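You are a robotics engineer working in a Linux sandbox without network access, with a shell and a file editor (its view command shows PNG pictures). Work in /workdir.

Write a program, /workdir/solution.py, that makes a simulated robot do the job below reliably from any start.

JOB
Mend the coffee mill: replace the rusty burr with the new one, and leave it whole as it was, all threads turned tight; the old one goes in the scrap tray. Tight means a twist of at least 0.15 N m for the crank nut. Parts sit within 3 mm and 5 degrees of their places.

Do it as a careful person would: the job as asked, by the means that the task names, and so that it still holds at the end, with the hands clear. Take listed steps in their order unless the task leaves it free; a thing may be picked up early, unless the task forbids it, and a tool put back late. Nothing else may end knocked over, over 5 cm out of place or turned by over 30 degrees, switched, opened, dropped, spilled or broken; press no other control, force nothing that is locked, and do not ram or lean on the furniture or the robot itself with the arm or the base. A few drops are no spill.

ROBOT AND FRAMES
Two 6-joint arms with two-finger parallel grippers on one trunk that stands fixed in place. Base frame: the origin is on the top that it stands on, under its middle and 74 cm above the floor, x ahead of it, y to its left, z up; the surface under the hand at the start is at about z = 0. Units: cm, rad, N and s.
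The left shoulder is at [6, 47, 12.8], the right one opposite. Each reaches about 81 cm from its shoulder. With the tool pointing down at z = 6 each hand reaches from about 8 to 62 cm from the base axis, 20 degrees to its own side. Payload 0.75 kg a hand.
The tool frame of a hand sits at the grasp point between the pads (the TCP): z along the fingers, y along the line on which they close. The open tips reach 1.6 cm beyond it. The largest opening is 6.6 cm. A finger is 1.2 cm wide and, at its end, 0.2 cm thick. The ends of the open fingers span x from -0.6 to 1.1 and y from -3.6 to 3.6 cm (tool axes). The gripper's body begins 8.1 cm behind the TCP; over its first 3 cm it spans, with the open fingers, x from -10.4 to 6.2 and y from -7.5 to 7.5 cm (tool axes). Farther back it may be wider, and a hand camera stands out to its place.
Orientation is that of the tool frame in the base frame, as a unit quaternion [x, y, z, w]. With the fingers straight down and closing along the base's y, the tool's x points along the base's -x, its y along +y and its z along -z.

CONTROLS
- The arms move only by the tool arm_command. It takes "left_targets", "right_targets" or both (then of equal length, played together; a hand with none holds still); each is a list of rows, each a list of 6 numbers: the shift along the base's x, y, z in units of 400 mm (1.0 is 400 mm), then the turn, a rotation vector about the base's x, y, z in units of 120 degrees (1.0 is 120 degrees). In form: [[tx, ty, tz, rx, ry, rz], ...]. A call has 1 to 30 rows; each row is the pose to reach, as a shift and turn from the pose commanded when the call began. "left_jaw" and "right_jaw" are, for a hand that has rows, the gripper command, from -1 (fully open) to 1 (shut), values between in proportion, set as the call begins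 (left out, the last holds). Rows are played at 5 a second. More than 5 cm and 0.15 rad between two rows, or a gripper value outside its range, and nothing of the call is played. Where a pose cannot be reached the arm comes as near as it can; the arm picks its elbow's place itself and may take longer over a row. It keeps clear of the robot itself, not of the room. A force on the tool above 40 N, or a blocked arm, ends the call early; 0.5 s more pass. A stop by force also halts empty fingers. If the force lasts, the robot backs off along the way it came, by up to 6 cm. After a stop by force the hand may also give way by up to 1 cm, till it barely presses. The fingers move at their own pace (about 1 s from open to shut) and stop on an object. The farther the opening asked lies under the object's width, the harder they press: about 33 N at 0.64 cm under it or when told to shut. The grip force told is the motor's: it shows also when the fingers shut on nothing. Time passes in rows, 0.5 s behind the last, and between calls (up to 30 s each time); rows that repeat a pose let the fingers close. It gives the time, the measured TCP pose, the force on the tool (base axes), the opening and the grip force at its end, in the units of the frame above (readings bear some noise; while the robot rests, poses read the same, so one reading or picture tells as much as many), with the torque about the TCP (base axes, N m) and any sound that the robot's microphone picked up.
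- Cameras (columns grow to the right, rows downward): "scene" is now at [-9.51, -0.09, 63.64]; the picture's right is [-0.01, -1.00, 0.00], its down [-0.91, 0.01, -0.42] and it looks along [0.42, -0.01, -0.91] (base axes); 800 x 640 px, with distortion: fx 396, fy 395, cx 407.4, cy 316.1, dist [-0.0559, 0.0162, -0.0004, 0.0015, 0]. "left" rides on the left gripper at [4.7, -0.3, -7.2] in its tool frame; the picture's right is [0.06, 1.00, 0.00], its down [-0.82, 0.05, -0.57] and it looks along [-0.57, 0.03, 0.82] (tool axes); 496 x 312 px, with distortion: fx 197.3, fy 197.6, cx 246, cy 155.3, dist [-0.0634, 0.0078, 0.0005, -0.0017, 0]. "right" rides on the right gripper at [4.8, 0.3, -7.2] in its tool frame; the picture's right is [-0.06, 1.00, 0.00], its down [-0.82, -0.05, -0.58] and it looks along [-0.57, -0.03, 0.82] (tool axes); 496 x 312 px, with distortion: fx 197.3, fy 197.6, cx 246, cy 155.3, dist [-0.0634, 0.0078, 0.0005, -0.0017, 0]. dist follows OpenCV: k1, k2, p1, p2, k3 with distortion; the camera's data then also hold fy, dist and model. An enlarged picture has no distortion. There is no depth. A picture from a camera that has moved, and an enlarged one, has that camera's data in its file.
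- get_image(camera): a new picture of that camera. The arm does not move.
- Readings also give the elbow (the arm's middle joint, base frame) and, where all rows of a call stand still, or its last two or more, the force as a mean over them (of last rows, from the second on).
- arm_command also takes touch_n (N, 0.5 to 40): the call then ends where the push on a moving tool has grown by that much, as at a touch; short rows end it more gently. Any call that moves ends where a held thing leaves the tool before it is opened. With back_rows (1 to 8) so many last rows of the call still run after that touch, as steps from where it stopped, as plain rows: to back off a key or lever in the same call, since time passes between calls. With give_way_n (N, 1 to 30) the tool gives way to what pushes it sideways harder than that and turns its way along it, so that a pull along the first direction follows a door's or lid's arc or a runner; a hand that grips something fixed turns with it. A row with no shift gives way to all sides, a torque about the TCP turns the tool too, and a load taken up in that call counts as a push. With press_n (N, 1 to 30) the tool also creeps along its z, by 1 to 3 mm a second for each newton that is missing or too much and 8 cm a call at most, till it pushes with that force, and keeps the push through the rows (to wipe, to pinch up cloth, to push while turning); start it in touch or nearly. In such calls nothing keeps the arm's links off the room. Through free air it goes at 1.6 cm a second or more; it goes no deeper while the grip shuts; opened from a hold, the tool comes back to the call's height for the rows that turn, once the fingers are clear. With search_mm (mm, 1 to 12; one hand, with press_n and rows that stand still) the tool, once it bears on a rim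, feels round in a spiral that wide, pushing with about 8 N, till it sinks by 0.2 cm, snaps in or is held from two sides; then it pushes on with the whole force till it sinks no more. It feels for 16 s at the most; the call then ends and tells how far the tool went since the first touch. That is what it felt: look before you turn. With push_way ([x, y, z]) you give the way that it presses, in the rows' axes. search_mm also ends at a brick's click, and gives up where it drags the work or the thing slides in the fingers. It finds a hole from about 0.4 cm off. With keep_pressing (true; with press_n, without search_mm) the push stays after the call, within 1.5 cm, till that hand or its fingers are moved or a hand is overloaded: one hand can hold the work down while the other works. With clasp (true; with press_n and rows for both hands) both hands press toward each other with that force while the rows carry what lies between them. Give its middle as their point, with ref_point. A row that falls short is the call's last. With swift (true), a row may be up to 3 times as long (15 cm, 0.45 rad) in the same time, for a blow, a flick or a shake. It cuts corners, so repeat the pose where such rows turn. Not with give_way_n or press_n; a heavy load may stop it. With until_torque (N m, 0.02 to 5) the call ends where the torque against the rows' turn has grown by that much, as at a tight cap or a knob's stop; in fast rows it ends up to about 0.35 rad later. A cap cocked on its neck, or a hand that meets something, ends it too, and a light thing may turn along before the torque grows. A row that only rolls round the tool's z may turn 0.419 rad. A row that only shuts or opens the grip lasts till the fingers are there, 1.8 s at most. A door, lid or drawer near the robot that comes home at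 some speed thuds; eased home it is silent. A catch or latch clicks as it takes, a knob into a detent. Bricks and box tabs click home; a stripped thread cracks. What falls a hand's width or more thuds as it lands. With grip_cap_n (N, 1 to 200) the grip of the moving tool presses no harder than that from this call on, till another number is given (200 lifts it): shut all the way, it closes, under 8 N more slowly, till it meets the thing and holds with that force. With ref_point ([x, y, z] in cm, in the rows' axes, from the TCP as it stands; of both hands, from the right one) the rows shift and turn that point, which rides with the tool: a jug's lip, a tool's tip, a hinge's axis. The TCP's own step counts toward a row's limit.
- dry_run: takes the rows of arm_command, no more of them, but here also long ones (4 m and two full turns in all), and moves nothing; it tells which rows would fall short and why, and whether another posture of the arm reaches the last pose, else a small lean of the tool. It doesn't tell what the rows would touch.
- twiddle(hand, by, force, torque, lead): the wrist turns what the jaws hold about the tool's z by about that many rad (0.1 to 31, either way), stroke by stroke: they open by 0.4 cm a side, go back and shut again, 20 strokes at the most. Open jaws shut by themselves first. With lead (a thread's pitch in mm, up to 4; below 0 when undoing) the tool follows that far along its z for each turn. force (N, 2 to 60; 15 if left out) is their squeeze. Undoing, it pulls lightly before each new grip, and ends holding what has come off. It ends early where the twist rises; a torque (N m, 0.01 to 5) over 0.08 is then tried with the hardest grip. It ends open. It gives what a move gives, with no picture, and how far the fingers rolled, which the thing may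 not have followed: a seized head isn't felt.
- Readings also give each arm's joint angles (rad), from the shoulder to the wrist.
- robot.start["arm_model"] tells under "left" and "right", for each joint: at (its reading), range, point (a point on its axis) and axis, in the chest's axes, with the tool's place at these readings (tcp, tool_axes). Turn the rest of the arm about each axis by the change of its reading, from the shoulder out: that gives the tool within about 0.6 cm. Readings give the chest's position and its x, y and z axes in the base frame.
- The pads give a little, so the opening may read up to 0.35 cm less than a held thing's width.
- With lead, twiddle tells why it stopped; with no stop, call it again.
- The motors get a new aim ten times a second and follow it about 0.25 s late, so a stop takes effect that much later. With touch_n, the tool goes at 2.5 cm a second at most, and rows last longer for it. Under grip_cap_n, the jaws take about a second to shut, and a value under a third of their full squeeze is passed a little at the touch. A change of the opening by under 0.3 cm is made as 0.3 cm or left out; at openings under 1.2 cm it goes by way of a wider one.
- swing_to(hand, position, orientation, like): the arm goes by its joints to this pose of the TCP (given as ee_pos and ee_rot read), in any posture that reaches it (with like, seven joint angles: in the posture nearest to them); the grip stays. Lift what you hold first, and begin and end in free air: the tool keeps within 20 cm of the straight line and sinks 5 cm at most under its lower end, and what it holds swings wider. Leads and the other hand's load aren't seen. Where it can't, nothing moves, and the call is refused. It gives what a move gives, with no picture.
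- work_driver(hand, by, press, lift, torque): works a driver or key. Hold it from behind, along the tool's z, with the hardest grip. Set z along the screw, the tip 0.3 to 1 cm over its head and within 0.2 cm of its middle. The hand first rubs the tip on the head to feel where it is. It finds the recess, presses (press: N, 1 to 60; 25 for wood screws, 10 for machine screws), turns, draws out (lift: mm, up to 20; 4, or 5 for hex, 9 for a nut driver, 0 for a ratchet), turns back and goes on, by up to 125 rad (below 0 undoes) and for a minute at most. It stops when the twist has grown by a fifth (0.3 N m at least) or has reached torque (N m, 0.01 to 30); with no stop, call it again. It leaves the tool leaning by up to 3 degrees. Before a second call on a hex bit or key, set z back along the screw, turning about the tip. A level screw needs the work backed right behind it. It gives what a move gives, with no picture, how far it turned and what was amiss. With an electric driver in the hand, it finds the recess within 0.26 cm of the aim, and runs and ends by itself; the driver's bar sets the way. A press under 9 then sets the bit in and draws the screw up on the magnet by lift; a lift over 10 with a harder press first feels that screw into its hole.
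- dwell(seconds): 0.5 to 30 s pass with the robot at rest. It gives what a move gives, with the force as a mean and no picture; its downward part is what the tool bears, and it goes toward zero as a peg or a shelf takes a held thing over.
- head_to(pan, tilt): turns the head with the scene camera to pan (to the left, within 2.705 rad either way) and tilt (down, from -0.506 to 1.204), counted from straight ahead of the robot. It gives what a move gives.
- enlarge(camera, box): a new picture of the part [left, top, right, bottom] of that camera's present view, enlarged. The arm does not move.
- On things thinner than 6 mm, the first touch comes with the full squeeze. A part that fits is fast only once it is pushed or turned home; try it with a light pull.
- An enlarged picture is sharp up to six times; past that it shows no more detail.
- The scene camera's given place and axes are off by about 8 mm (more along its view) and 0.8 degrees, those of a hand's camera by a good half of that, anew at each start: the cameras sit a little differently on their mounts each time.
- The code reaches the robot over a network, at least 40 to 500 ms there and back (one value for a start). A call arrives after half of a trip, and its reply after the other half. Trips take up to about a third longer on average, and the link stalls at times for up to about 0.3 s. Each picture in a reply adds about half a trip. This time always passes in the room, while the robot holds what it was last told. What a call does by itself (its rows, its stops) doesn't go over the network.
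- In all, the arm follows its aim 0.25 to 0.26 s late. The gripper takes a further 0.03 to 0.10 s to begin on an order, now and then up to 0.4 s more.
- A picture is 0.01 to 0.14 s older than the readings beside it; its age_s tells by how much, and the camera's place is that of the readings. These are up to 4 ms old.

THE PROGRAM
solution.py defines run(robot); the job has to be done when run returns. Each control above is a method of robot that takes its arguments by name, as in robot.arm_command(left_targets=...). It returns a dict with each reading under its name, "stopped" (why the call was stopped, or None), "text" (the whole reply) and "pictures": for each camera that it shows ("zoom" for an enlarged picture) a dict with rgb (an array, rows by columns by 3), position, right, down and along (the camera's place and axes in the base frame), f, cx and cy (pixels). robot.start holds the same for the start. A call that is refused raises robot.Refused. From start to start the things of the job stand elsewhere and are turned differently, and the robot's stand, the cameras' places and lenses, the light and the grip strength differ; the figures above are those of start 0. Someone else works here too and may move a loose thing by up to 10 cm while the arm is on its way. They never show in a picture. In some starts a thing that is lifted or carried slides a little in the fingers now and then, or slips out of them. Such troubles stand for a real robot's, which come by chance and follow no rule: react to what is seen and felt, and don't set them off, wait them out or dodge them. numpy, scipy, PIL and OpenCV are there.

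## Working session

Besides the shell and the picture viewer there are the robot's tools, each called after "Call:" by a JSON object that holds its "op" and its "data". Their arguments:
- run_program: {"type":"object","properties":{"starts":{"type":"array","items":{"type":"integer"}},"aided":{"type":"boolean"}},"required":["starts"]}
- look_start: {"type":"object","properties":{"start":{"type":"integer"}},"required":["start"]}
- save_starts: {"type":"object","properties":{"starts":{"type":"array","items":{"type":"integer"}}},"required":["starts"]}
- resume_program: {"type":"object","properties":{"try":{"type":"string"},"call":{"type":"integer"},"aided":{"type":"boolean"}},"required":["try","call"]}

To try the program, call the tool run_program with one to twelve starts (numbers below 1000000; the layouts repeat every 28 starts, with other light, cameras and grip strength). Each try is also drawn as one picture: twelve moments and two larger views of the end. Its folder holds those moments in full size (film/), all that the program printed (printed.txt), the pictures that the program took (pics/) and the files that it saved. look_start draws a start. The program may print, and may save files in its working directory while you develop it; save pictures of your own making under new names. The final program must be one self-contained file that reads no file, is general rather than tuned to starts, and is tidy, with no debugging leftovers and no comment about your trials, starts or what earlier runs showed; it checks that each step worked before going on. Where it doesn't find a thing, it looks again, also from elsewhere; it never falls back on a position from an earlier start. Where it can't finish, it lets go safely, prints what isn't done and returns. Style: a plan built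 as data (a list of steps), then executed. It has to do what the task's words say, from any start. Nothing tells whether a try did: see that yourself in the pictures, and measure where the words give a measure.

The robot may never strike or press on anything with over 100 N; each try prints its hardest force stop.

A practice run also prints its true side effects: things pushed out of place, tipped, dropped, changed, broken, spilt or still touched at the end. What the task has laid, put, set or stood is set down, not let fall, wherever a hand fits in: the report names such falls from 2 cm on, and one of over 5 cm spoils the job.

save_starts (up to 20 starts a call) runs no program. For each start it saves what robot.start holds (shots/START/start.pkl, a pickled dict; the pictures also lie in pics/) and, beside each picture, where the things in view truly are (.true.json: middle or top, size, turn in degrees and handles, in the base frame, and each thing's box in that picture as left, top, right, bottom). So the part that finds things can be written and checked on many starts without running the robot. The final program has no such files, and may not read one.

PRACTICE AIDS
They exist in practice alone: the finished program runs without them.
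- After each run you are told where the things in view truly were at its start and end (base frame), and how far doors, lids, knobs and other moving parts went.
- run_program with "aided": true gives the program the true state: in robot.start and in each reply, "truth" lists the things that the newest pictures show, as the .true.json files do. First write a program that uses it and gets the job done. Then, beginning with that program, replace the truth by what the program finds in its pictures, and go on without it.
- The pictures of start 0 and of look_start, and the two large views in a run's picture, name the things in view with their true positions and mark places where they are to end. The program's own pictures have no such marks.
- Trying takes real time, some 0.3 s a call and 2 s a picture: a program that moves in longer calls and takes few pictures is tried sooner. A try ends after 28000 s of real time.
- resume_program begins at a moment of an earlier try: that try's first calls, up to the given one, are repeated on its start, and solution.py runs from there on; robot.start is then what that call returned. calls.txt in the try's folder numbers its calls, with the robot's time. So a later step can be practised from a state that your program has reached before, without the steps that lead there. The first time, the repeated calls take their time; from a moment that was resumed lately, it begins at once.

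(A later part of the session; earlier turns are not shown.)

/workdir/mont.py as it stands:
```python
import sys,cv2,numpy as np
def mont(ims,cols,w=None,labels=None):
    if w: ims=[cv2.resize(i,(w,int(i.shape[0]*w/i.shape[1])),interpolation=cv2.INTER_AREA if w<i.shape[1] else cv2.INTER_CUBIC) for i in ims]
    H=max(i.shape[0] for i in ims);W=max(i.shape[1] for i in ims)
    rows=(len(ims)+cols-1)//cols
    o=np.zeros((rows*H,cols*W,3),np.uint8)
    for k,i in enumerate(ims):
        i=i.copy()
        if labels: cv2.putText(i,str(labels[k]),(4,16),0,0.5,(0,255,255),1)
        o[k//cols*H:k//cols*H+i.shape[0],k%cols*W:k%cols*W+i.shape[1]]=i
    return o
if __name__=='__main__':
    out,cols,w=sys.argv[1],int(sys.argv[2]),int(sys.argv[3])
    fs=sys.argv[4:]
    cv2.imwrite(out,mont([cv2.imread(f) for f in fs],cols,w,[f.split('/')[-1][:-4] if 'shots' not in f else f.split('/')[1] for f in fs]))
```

View /workdir/runs/004_start0/film.png

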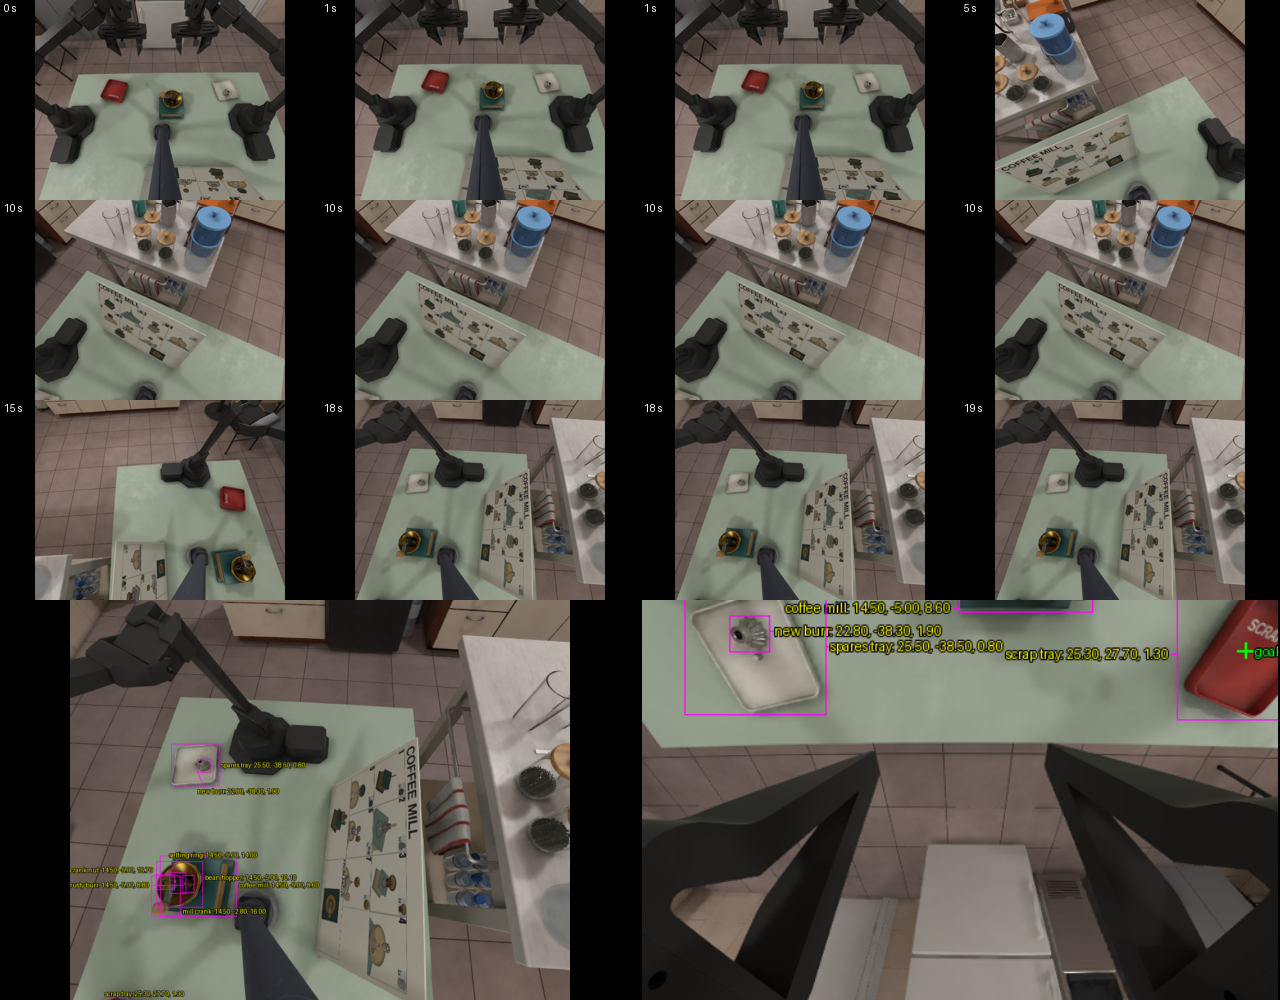

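View /workdir/runs/004_start0/pics/003_zoom.png

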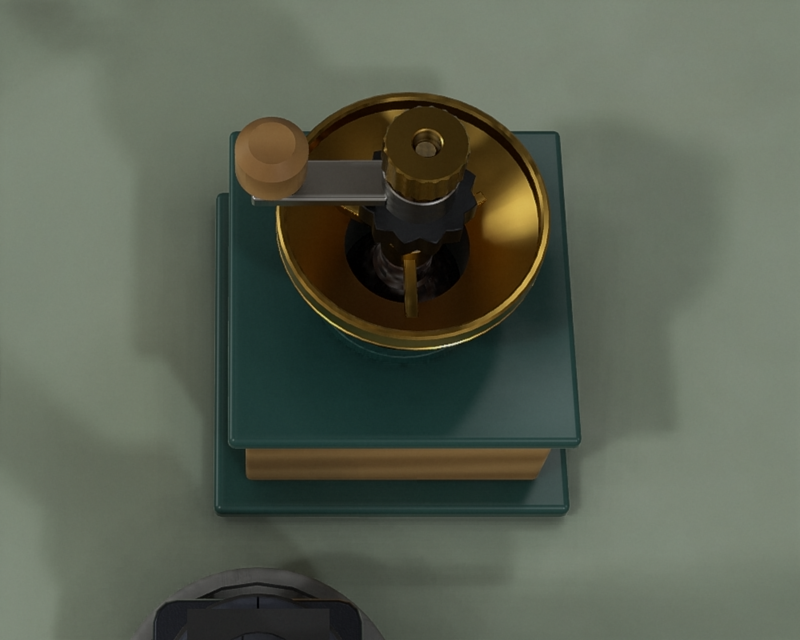

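View /workdir/runs/004_start0/pics/004_zoom.png

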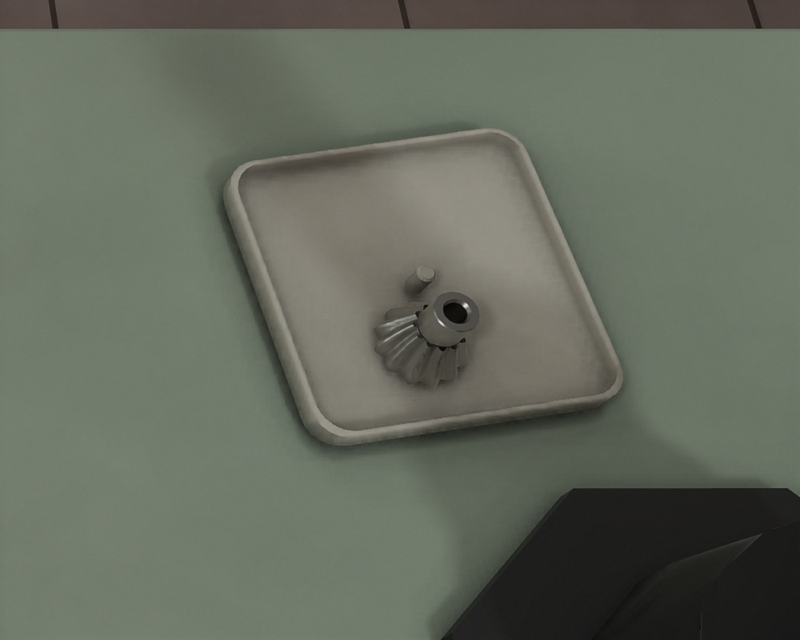

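View /workdir/runs/004_start0/pics/011_zoom.png

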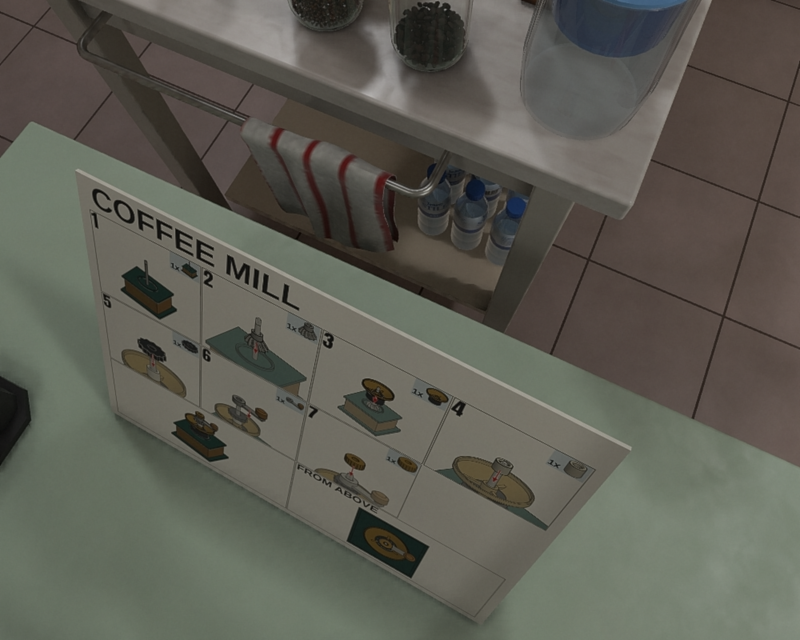

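```bash
cd /workdir; cat > solution.py <<'E'
import numpy as np
def run(robot):
    r=robot.head_to(pan=-2.7,tilt=1.2)
    for b in ([150,240,300,360],[270,290,420,410],[370,330,520,450],[170,320,320,440],[290,390,440,510]):
        robot.enlarge(camera='scene',box=b)
E
```

```text
(no output)
```

Call:
{"op": "run_program", "data": {"starts": [0], "aided": true}}

```text
start 0: the program ran to its end; ended at 4 s after 6 calls; force stops 0; side effects: none; picture: runs/005_start0/film.png
truly, at the start (base frame, cm): coffee mill middle [14.5, -5.0, 8.6], turned 90.0 degrees; new burr middle [22.8, -38.3, 1.9], turned 80.0 degrees; bean hopper middle [14.5, -5.0, 10.1], turned 90.0 degrees; setting ring middle [14.5, -5.0, 14.0], turned 90.0 degrees; mill crank middle [14.5, -2.8, 16.0], turned 90.0 degrees; crank nut middle [14.5, -5.0, 16.7], turned 90.0 degrees; rusty burr middle [14.5, -5.0, 8.8], turned 90.0 degrees; scrap tray top [25.3, 27.7, 0.4], turned 75.0 degrees; scrap tray middle [25.3, 27.7, 1.3], turned 75.0 degrees; spares tray middle [25.5, -38.5, 0.8], turned 99.0 degrees
truly, at the end (base frame, cm): coffee mill middle [14.5, -5.0, 8.6], turned 90.0 degrees; new burr middle [22.8, -38.3, 1.9], turned 80.0 degrees; scrap tray top [25.3, 27.7, 0.4], turned 75.0 degrees; scrap tray middle [25.3, 27.7, 1.3], turned 75.0 degrees; spares tray middle [25.5, -38.5, 0.8], turned 99.0 degrees
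```

```bash
cd /workdir; ls runs/005_start0/pics; cat > rect.py <<'E'
import cv2,json,numpy as np,glob
def cam(f):
    c=json.load(open(f[:-4]+'.json'))
    for k in ('position','right','down','along'): c[k]=np.array(c[k])
    return c
c=cam('runs/004_start0/pics/011_zoom.png')
def ray(c,u,v): return c['along']+c['right']*(u-c['cx'])/c['f']+c['down']*(v-c['cy'])/c['f']
# corners TL,TR,BR,BL
px=[(77,171),(630,450),(482,622),(116,415)]
dirs=np.array([ray(c,*p) for p in px])
W,H=2000,1500
out=np.zeros((H,W,3),np.uint8)
for f in ['runs/004_start0/pics/011_zoom.png']+sorted(glob.glob('runs/005_start0/pics/*zoom.png')):
    k=cam(f);im=cv2.imread(f)
    q=np.float32([[k['cx']+k['f']*(d@k['right'])/(d@k['along']),k['cy']+k['f']*(d@k['down'])/(d@k['along'])] for d in dirs])
    M=cv2.getPerspectiveTransform(q,np.float32([[0,0],[W,0],[W,H],[0,H]]))
    w=cv2.warpPerspective(im,M,(W,H),flags=cv2.INTER_CUBIC);m=cv2.warpPerspective(np.ones(im.shape[:2],np.uint8),M,(W,H),flags=0)
    m=cv2.erode(m,np.ones((9,9)))
    out[m>0]=w[m>0]
cv2.imwrite('v/a.png',np.clip(out*1.7,0,255).astype(np.uint8))
E
python3 rect.py
```

```text
000_left.json
000_left.png
000_right.json
000_right.png
000_scene.json
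000_scene.png
002_zoom.json
002_zoom.png
003_zoom.json
003_zoom.png
004_zoom.json
004_zoom.png
005_zoom.json
005_zoom.png
006_zoom.json
006_zoom.png
```

View /workdir/v/a.png

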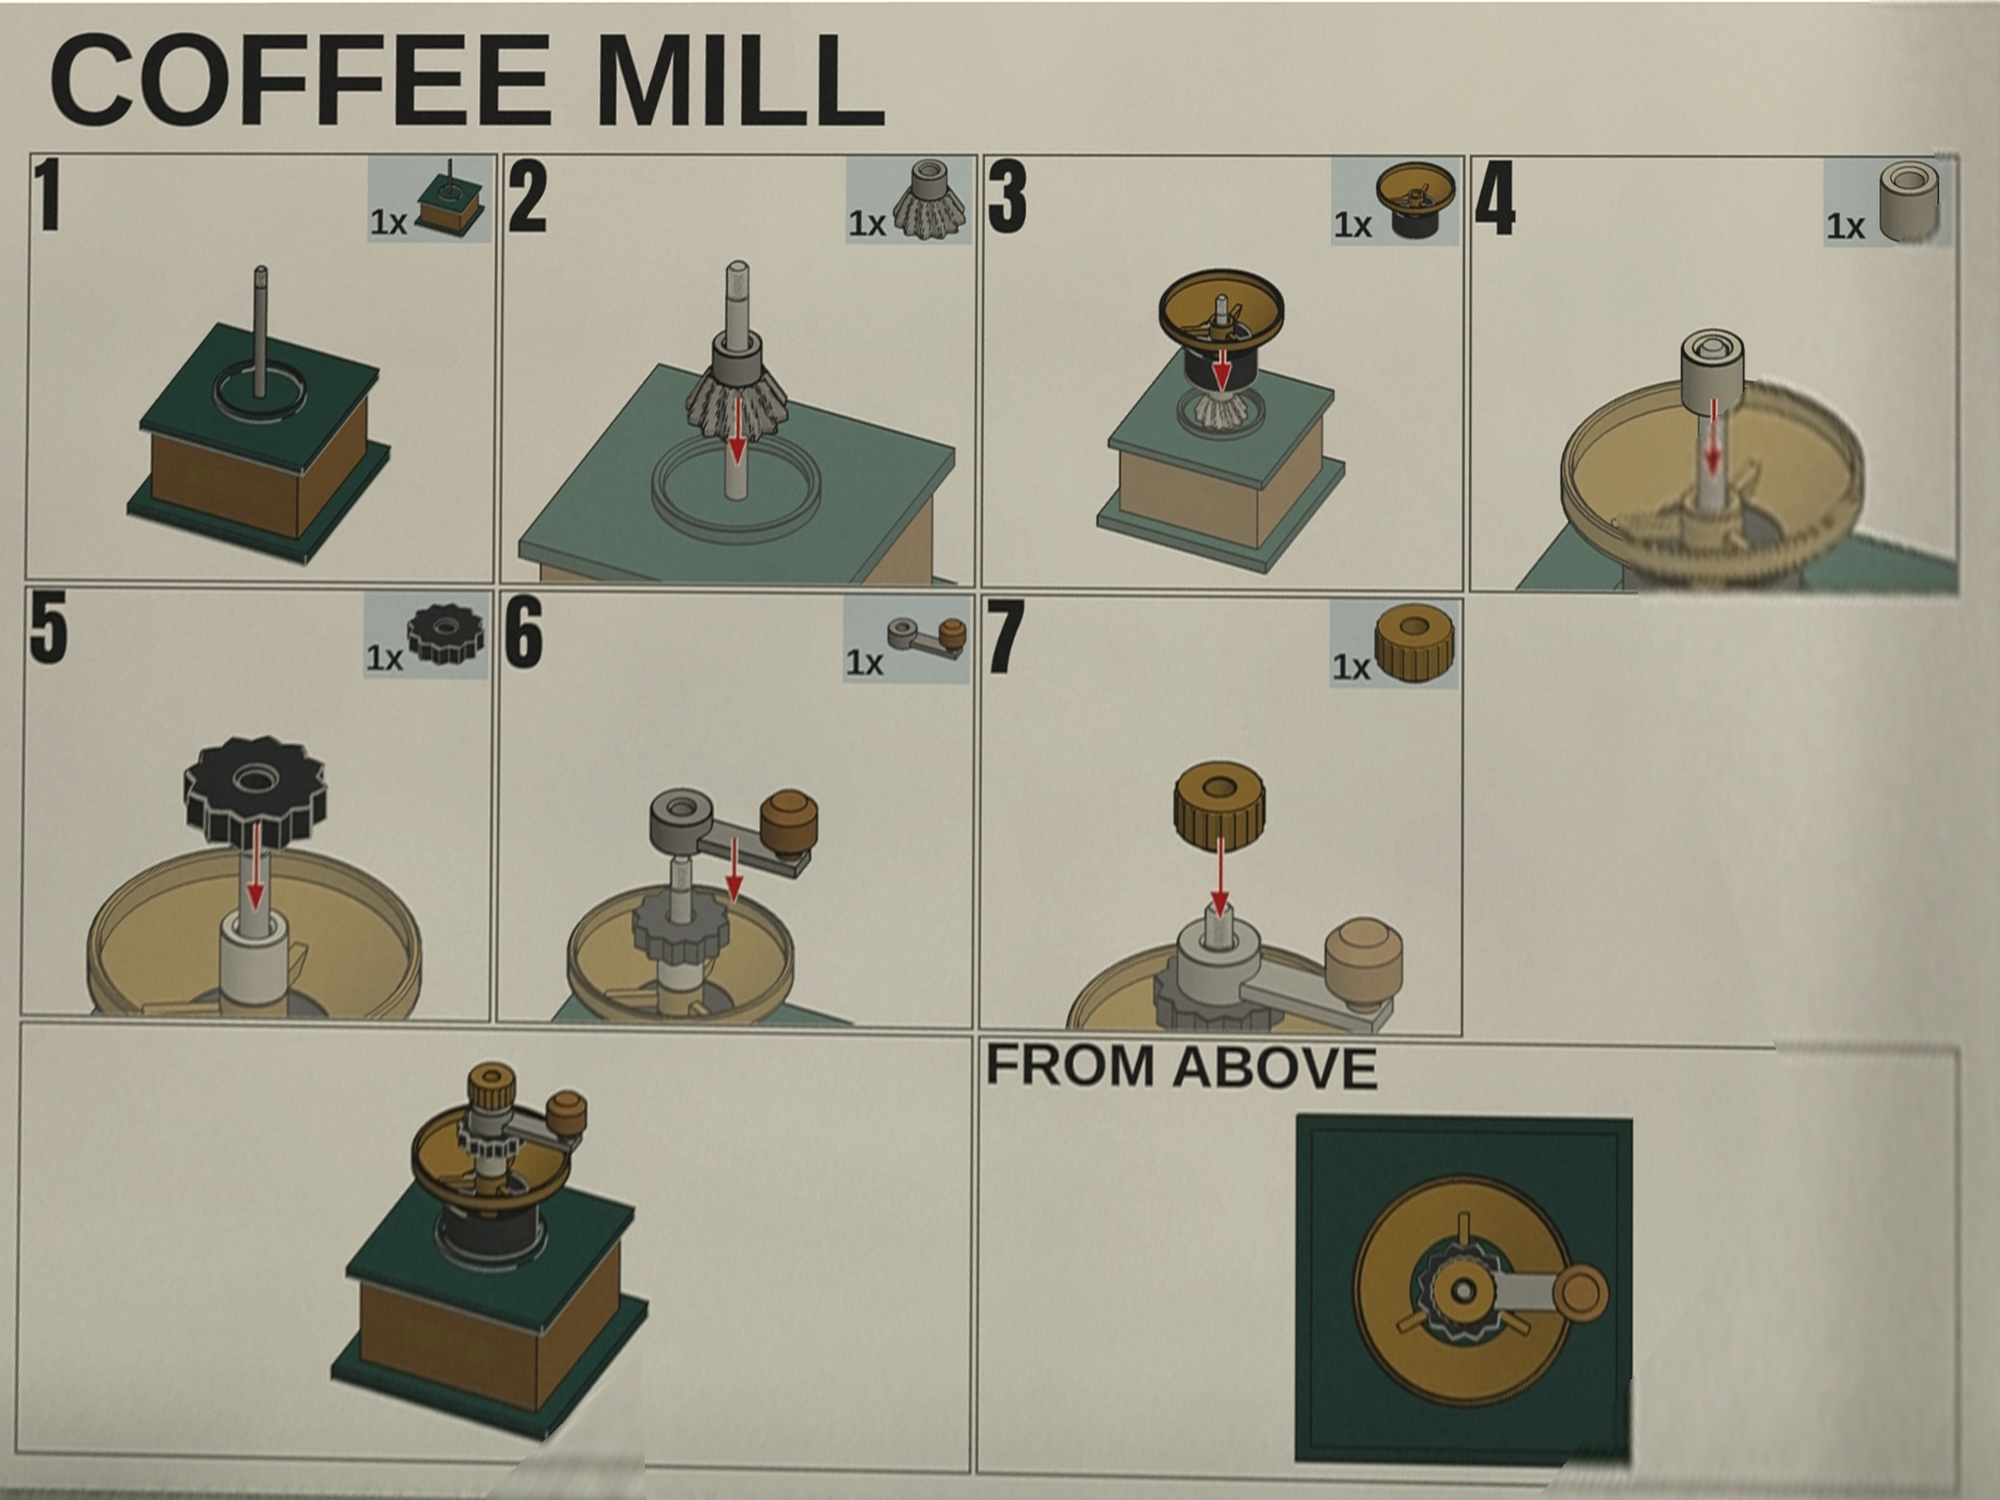

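```bash
cd /workdir; cat > dev0.py <<'E'
import numpy as np, pickle, os
from scipy.spatial.transform import Rotation as Rot
np.set_printoptions(precision=2,suppress=True,linewidth=160)
DOWN=Rot.from_matrix([[-1,0,0],[0,1,0],[0,0,-1]])
def yawed(d): return Rot.from_euler('z',d,degrees=True)*DOWN
class Arm:
    def __init__(s,robot,name):
        s.r=robot;s.n=name;s.take(robot.start);s.cp=s.p.copy();s.cR=s.R
    def take(s,r):
        s.last=r;s.p=np.array(r[s.n+'_ee_pos']);s.R=Rot.from_quat(r[s.n+'_ee_rot']);s.F=np.array(r[s.n+'_wrist_force']);s.T=np.array(r[s.n+'_torque']);s.o=r[s.n+'_opening']
    def rel(s,d,w=(0,0,0),step=3.,hold=0,jaw=None,**k):
        d=np.array(d,float);w=np.array(w,float)
        n=int(max(1,np.ceil(np.linalg.norm(d)/step),np.ceil(np.linalg.norm(w)/0.12)))
        rows=[list(np.r_[d/40,w/np.radians(120)]*(i+1)/n) for i in range(n)]
        rows+=[rows[-1]]*hold
        a={s.n+'_targets':rows}
        if jaw is not None:a[s.n+'_jaw']=jaw
        r=s.r.arm_command(**a,**k);s.take(r)
        s.cp=s.cp+d;s.cR=Rot.from_rotvec(w)*s.cR
        s.say('rel')
        return r
    def say(s,t):
        print(f"{t} {s.n} t={s.last['time_s']} p={s.p} cmd-p={s.cp-s.p} rot={np.degrees((s.R*s.cR.inv()).as_rotvec())} F={s.F} T={s.T} o={s.o} g={s.last[s.n+'_gripper_force']} stop={s.last['stopped']}")
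    def to(s,p,R=None,**k):
        R=s.cR if R is None else R
        return s.rel(np.array(p)-s.cp,(R*s.cR.inv()).as_rotvec(),**k)
    def fix(s,p,R=None,n=2):
        for i in range(n):
            s.rel(np.array(p)-s.p,(0,0,0) if R is None else (R*s.R.inv()).as_rotvec())
def truth(r,name):
    for t in r['truth'] if isinstance(r['truth'],list) else r['truth']['things']:
        if t['name']==name and 'centre' in t: return t
E
cat dev0.py - > solution.py <<'E'
def run(robot):
    print(robot.start['truth'])
    R=Arm(robot,'right');L=Arm(robot,'left')
    L.to([25,28,30],DOWN)
    r=R.to([14.5,-5,24],DOWN)
    print(r['text'],r['pictures'].keys())
    robot.get_image(camera='right')
    r=robot.enlarge(camera='right',box=[124,0,372,156]);print(r['pictures']['zoom']['rgb'].shape, r.keys())
    r=robot.enlarge(camera='right',box=[170,0,330,160]);print(r['pictures']['zoom']['rgb'].shape)
    r=robot.enlarge(camera='right',box=[0,0,496,312]);print(r['pictures']['zoom']['rgb'].shape)
    robot.get_image(camera='scene')
    for d in ([.1,0,0],[.1,0,0],[.1,0,0],[.1,0,0],[.1,0,0],[-.1,0,0],[-.1,0,0],[-.1,0,0],[-.1,0,0],[-.1,0,0],[0,0,.1],[0,0,.1],[0,0,.1],[0,0,.1],[0,0,.1],[0,0,-.1],[0,0,-.1],[0,0,-.1],[0,0,-.1],[0,0,-.1],[0,.1,0],[0,.1,0],[0,.1,0],[0,.1,0],[0,-.1,0],[0,-.1,0],[0,-.1,0],[0,-.1,0]):
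        R.rel(d)
    R.to([19,-5,24],DOWN)
    robot.get_image(camera='right')
    R.to([14.5,-5,24],yawed(60))
    robot.get_image(camera='right')
    robot.get_image(camera='scene')
    R.to([14.5,-5,24],yawed(-90))
    robot.get_image(camera='right')
    robot.get_image(camera='scene')
E
```

```text
(no output)
```

Call:
{"op": "run_program", "data": {"starts": [0], "aided": true}}

```text
start 0: the program ran to its end; ended at 39 s after 43 calls; force stops 0; side effects: none; picture: runs/006_start0/film.png
truly, at the start (base frame, cm): coffee mill middle [14.5, -5.0, 8.6], turned 90.0 degrees; new burr middle [22.8, -38.3, 1.9], turned 80.0 degrees; bean hopper middle [14.5, -5.0, 10.1], turned 90.0 degrees; setting ring middle [14.5, -5.0, 14.0], turned 90.0 degrees; mill crank middle [14.5, -2.8, 16.0], turned 90.0 degrees; crank nut middle [14.5, -5.0, 16.7], turned 90.0 degrees; rusty burr middle [14.5, -5.0, 8.8], turned 90.0 degrees; scrap tray top [25.3, 27.7, 0.4], turned 75.0 degrees; scrap tray middle [25.3, 27.7, 1.3], turned 75.0 degrees; spares tray middle [25.5, -38.5, 0.8], turned 99.0 degrees
truly, at the end (base frame, cm): coffee mill middle [14.5, -5.0, 8.6], turned 90.0 degrees; new burr middle [22.8, -38.3, 1.9], turned 80.0 degrees; bean hopper middle [14.5, -5.0, 10.1], turned 90.0 degrees; setting ring middle [14.5, -5.0, 14.0], turned 90.0 degrees; mill crank middle [14.5, -2.8, 16.0], turned 90.0 degrees; crank nut middle [14.5, -5.0, 16.7], turned 90.0 degrees; rusty burr middle [14.5, -5.0, 8.8], turned 90.0 degrees; scrap tray top [25.3, 27.7, 0.4], turned 75.0 degrees; scrap tray middle [25.3, 27.7, 1.3], turned 75.0 degrees; coffee mill leaflet middle [-24.7, -13.0, 13.3], turned 88.0 degrees; spares tray middle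 [25.5, -38.5, 0.8], turned 99.0 degrees
] rot=[-0.34 -0.11  0.23] F=[ -1.7 -12.5  -8.1] T=[ 0.32 -0.02  0.01] o=6.6 g=0.0 stop=None
rel right t=18.5 p=[14.4  -5.21 24.5 ] cmd-p=[ 0.1   0.21 -0.1 ] rot=[-0.34 -0.11  0.23] F=[-0.7 -5.3 -2.2] T=[-0.06  0.09  0.02] o=6.6 g=0.0 stop=None
rel right t=19.4 p=[14.39 -5.19 24.5 ] cmd-p=[ 0.11  0.19 -0.2 ] rot=[-0.23 -0.11  0.23] F=[ 0.3 -0.8  1. ] T=[-0.25  0.1   0.05] o=6.6 g=0.0 stop=None
rel right t=20.2 p=[14.41 -5.09 24.46] cmd-p=[ 0.09  0.09 -0.26] rot=[ 0.   -0.23  0.23] F=[1.5 7.2 6.3] T=[-0.27  0.09 -0.02] o=6.6 g=0.0 stop=None
rel right t=21.1 p=[14.4  -5.07 24.32] cmd-p=[ 0.1   0.07 -0.22] rot=[ 0.   -0.23  0.23] F=[1.2 7.2 6.7] T=[-0.27  0.11 -0.02] o=6.6 g=0.0 stop=None
rel right t=22.0 p=[14.4  -5.06 24.27] cmd-p=[ 0.1   0.06 -0.27] rot=[ 0.   -0.23  0.23] F=[1.7 6.4 6.4] T=[-0.26  0.09  0.  ] o=6.6 g=0.1 stop=None
rel right t=22.8 p=[14.41 -5.08 24.26] cmd-p=[ 0.09  0.18 -0.26] rot=[ 0.   -0.23  0.23] F=[-0.5 -3.1 -0.2] T=[ 0.03  0.04 -0.01] o=6.6 g=0.0 stop=None
rel right t=23.7 p=[14.41 -5.08 24.26] cmd-p=[ 0.09  0.28 -0.26] rot=[ 0.   -0.23  0.23] F=[-0.5 -9.2 -6. ] T=[0.1  0.03 0.02] o=6.6 g=0.1 stop=None
rel right t=24.6 p=[14.41 -5.07 24.27] cmd-p=[ 0.09  0.37 -0.27] rot=[ 0.   -0.23  0.23] F=[-0.7 -5.5 -0.8] T=[-0.14  0.06  0.01] o=6.6 g=0.0 stop=None
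rel right t=25.4 p=[14.41 -5.05 24.24] cmd-p=[ 0.09  0.45 -0.24] rot=[ 0.   -0.23  0.23] F=[ -1.4 -12.4  -6.3] T=[0.01 0.02 0.01] o=6.6 g=0.1 stop=None
rel right t=26.3 p=[14.41 -5.03 24.25] cmd-p=[ 0.09  0.33 -0.25] rot=[ 0.   -0.23  0.23] F=[-0.1 -5.1 -1.8] T=[-0.12  0.    0.04] o=6.6 g=0.1 stop=None
rel right t=27.1 p=[14.41 -5.03 24.25] cmd-p=[ 0.09  0.23 -0.25] rot=[ 0.   -0.23  0.23] F=[-1.9 -7.1 -2.1] T=[-0.08  0.01 -0.01] o=6.6 g=0.0 stop=None
rel right t=28.0 p=[14.42 -5.02 24.22] cmd-p=[ 0.08  0.12 -0.22] rot=[ 0.   -0.23  0.23] F=[0.4 3.2 2.1] T=[-0.1   0.05  0.02] o=6.6 g=0.0 stop=None
rel right t=28.9 p=[14.42 -5.03 24.21] cmd-p=[ 0.08  0.03 -0.21] rot=[ 0.   -0.23  0.23] F=[0.4 3.5 3.1] T=[-0.1   0.05  0.02] o=6.6 g=0.0 stop=None
rel right t=30.0 p=[18.8  -5.36 24.12] cmd-p=[ 0.2   0.36 -0.12] rot=[ 0.   -0.23  0.23] F=[ -4.7 -15.6  -7.9] T=[ 0.21 -0.07 -0.04] o=6.6 g=0.1 stop=None
rel right t=32.9 p=[14.67 -4.96 23.12] cmd-p=[-0.17 -0.04  0.88] rot=[-1.2   1.16 -0.25] F=[2.9 9.7 0.7] T=[ 0.15 -0.03 -0.04] o=6.6 g=0.0 stop=None
rel right t=38.4 p=[14.49 -5.16 23.73] cmd-p=[0.01 0.16 0.27] rot=[-1.78 -0.49  0.32] F=[ 0.  -3.8 -3.3] T=[0.15 0.02 0.04] o=6.6 g=0.1 stop=None
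```

```bash
cd /workdir; cut -c1-200 runs/006_start0/printed.txt | head -48; ls runs/006_start0/pics | grep png; python3 mont.py v/a.png 3 660 $(ls runs/006_start0/pics/*.png | grep -v 000_)
```

```text
[{'name': 'coffee mill', 'centre': [14.5, -5.0, 8.6], 'size': [13.2, 13.2, 17.1], 'yaw': 90.0, 'tilt': 0, 'foot_top_z': [0.0, 17.1]}, {'name': 'new burr', 'centre': [22.8, -38.3, 1.9], 'size': [3.8, 3
rel left t=1.8 p=[25.05 27.68 30.21] cmd-p=[-0.05  0.32 -0.21] rot=[ 0.11  0.46 -0.23] F=[ 5.4 -6.5  6.4] T=[0.03 0.11 0.02] o=6.6 g=0.1 stop=None
rel right t=3.7 p=[14.67 -5.16 24.46] cmd-p=[-0.17  0.16 -0.46] rot=[ 0.34 -0.23  0.23] F=[1.5 3.3 6.5] T=[-0.21  0.09  0.  ] o=6.6 g=0.1 stop=None
time_s: 3.7
left_ee_pos: [25.02, 27.8, 30.18]
left_ee_rot: [0.001, 1.0, 0.002, -0.004]
left_wrist_force: [2.3, -4.1, 2.0]
left_torque: [-0.04, 0.03, 0.01]
left_opening: 6.6
left_gripper_force: 0.0
left_joint angles: [0.787, -0.262, 0.0, 1.602, 0.003, 1.808, 0.785]
left_elbow: [4.62, 48.39, 43.3]
right_ee_pos: [14.67, -5.16, 24.46]
right_ee_rot: [-0.002, 1.0, 0.003, 0.002]
right_wrist_force: [1.5, 3.3, 6.5]
right_torque: [-0.21, 0.09, 0.0]
right_opening: 6.6
right_gripper_force: 0.1
right_joint angles: [1.367, 0.237, 0.0, 1.206, 0.0, 1.691, 1.363]
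right_elbow: [8.59, -34.4, 40.6]
right joints allow a turn about the tool's z of: [1.571, -4.363]
chest position: [-0.0, 0.0, 12.79]
chest axes: [[1.0, 0.0, 0.0], [0.0, 1.0, 0.0], [0.0, 0.0, 1.0]]
head pan, tilt: [-0.014, 1.138] dict_keys([])
(312, 496, 3) dict_keys(['stopped', 'text', '1.86 times; it has an f, cx and cy of its own', 'truth', 'pictures'])
(312, 496, 3)
(312, 496, 3)
rel right t=5.7 p=[14.6  -5.14 24.36] cmd-p=[ 0.    0.14 -0.36] rot=[ 0.34 -0.23  0.23] F=[-0.5 -1.3  1.7] T=[-0.1   0.06  0.  ] o=6.6 g=0.0 stop=None
rel right t=6.6 p=[14.63 -5.1  24.23] cmd-p=[ 0.07  0.1  -0.23] rot=[ 0.23 -0.11  0.23] F=[ -2.  -12.8  -5.8] T=[ 0.31 -0.02 -0.04] o=6.6 g=0.1 stop=None
rel right t=7.4 p=[14.64 -5.09 24.24] cmd-p=[ 0.16  0.09 -0.24] rot=[ 0.23 -0.11  0.23] F=[ -2.8 -12.   -6.8] T=[ 0.27  0.02 -0.01] o=6.6 g=0.2 stop=None
rel right t=8.3 p=[14.65 -5.08 24.24] cmd-p=[ 0.25  0.08 -0.24] rot=[ 0.23 -0.11  0.23] F=[-1.9 -6.2 -2.9] T=[ 0.19  0.03 -0.01] o=6.6 g=0.1 stop=None
rel right t=9.1 p=[14.73 -5.1  24.23] cmd-p=[ 0.27  0.1  -0.23] rot=[ 0.23 -0.11  0.23] F=[-2.1 -7.7 -3.8] T=[0.22 0.03 0.  ] o=6.6 g=0.1 stop=None
rel right t=10.0 p=[14.74 -5.1  24.23] cmd-p=[ 0.16  0.1  -0.23] rot=[ 0.23 -0.11  0.23] F=[-2.3 -5.7 -2.5] T=[0.16 0.07 0.  ] o=6.6 g=0.1 stop=None
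rel right t=10.9 p=[14.74 -5.1  24.23] cmd-p=[ 0.06  0.1  -0.23] rot=[ 0.23 -0.11  0.23] F=[-0.3 -5.2 -1. ] T=[0.12 0.02 0.  ] o=6.6 g=0.0 stop=None
rel right t=11.7 p=[14.73 -5.11 24.23] cmd-p=[-0.03  0.11 -0.23] rot=[ 0.11 -0.11  0.23] F=[-1.2 -6.9 -3.7] T=[ 0.26 -0.02  0.02] o=6.6 g=0.0 stop=None
rel right t=12.6 p=[14.62 -5.09 24.26] cmd-p=[-0.02  0.09 -0.26] rot=[ 0.11 -0.11  0.23] F=[ -2.1 -11.9  -6.7] T=[ 0.28 -0.02  0.08] o=6.6 g=0.0 stop=None
rel right t=13.4 p=[14.53 -5.09 24.25] cmd-p=[-0.03  0.09 -0.25] rot=[ 0.11 -0.11  0.23] F=[-0.5 -4.  -1.9] T=[ 0.15  0.03 -0.02] o=6.6 g=0.2 stop=None
rel right t=14.3 p=[14.52 -5.1  24.25] cmd-p=[-0.02  0.1  -0.15] rot=[ 0.11 -0.11  0.23] F=[ 0.2 -3.2 -1.2] T=[0.26 0.   0.03] o=6.6 g=0.1 stop=None
rel right t=15.1 p=[14.47 -5.18 24.27] cmd-p=[ 0.03  0.18 -0.07] rot=[-0.23 -0.11  0.23] F=[ -1.8 -11.5  -8.7] T=[0.32 0.01 0.03] o=6.6 g=0.0 stop=None
rel right t=16.0 p=[14.46 -5.17 24.28] cmd-p=[0.04 0.17 0.02] rot=[-0.23 -0.11  0.23] F=[-0.9 -5.7 -3.3] T=[0.15 0.   0.07] o=6.6 g=0.0 stop=None
rel right t=16.8 p=[14.44 -5.22 24.29] cmd-p=[0.06 0.22 0.11] rot=[-0.34 -0.11  0.23] F=[ -2.2 -10.7  -8.1] T=[ 0.32 -0.03  0.05] o=6.6 g=0.1 stop=None
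rel right t=17.7 p=[14.42 -5.22 24.48] cmd-p=[0.08 0.22 0.02] rot=[-0.34 -0.11  0.23] F=[ -1.7 -12.5  -8.1] T=[ 0.32 -0.02  0.01] o=6.6 g=0.0 stop=None
rel right t=18.5 p=[14.4  -5.21 24.5 ] cmd-p=[ 0.1   0.21 -0.1 ] rot=[-0.34 -0.11  0.23] F=[-0.7 -5.3 -2.2] T=[-0.06  0.09  0.02] o=6.6 g=0.0 stop=None
rel right t=19.4 p=[14.39 -5.19 24.5 ] cmd-p=[ 0.11  0.19 -0.2 ] rot=[-0.23 -0.11  0.23] F=[ 0.3 -0.8  1. ] T=[-0.25  0.1   0.05] o=6.6 g=0.0 stop=None
rel right t=20.2 p=[14.41 -5.09 24.46] cmd-p=[ 0.09  0.09 -0.26] rot=[ 0.   -0.23  0.23] F=[1.5 7.2 6.3] T=[-0.27  0.09 -0.02] o=6.6 g=0.0 stop=None
rel right t=21.1 p=[14.4  -5.07 24.32] cmd-p=[ 0.1   0.07 -0.22] rot=[ 0.   -0.23  0.23] F=[1.2 7.2 6.7] T=[-0.27  0.11 -0.02] o=6.6 g=0.0 stop=None
rel right t=22.0 p=[14.4  -5.06 24.27] cmd-p=[ 0.1   0.06 -0.27] rot=[ 0.   -0.23  0.23] F=[1.7 6.4 6.4] T=[-0.26  0.09  0.  ] o=6.6 g=0.1 stop=None
rel right t=22.8 p=[14.41 -5.08 24.26] cmd-p=[ 0.09  0.18 -0.26] rot=[ 0.   -0.23  0.23] F=[-0.5 -3.1 -0.2] T=[ 0.03  0.04 -0.01] o=6.6 g=0.0 stop=None
000_left.png
000_right.png
000_scene.png
003_right.png
004_zoom.png
005_zoom.png
006_zoom.png
007_scene.png
041_right.png
044_right.png
045_scene.png
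048_right.png
049_scene.png
```

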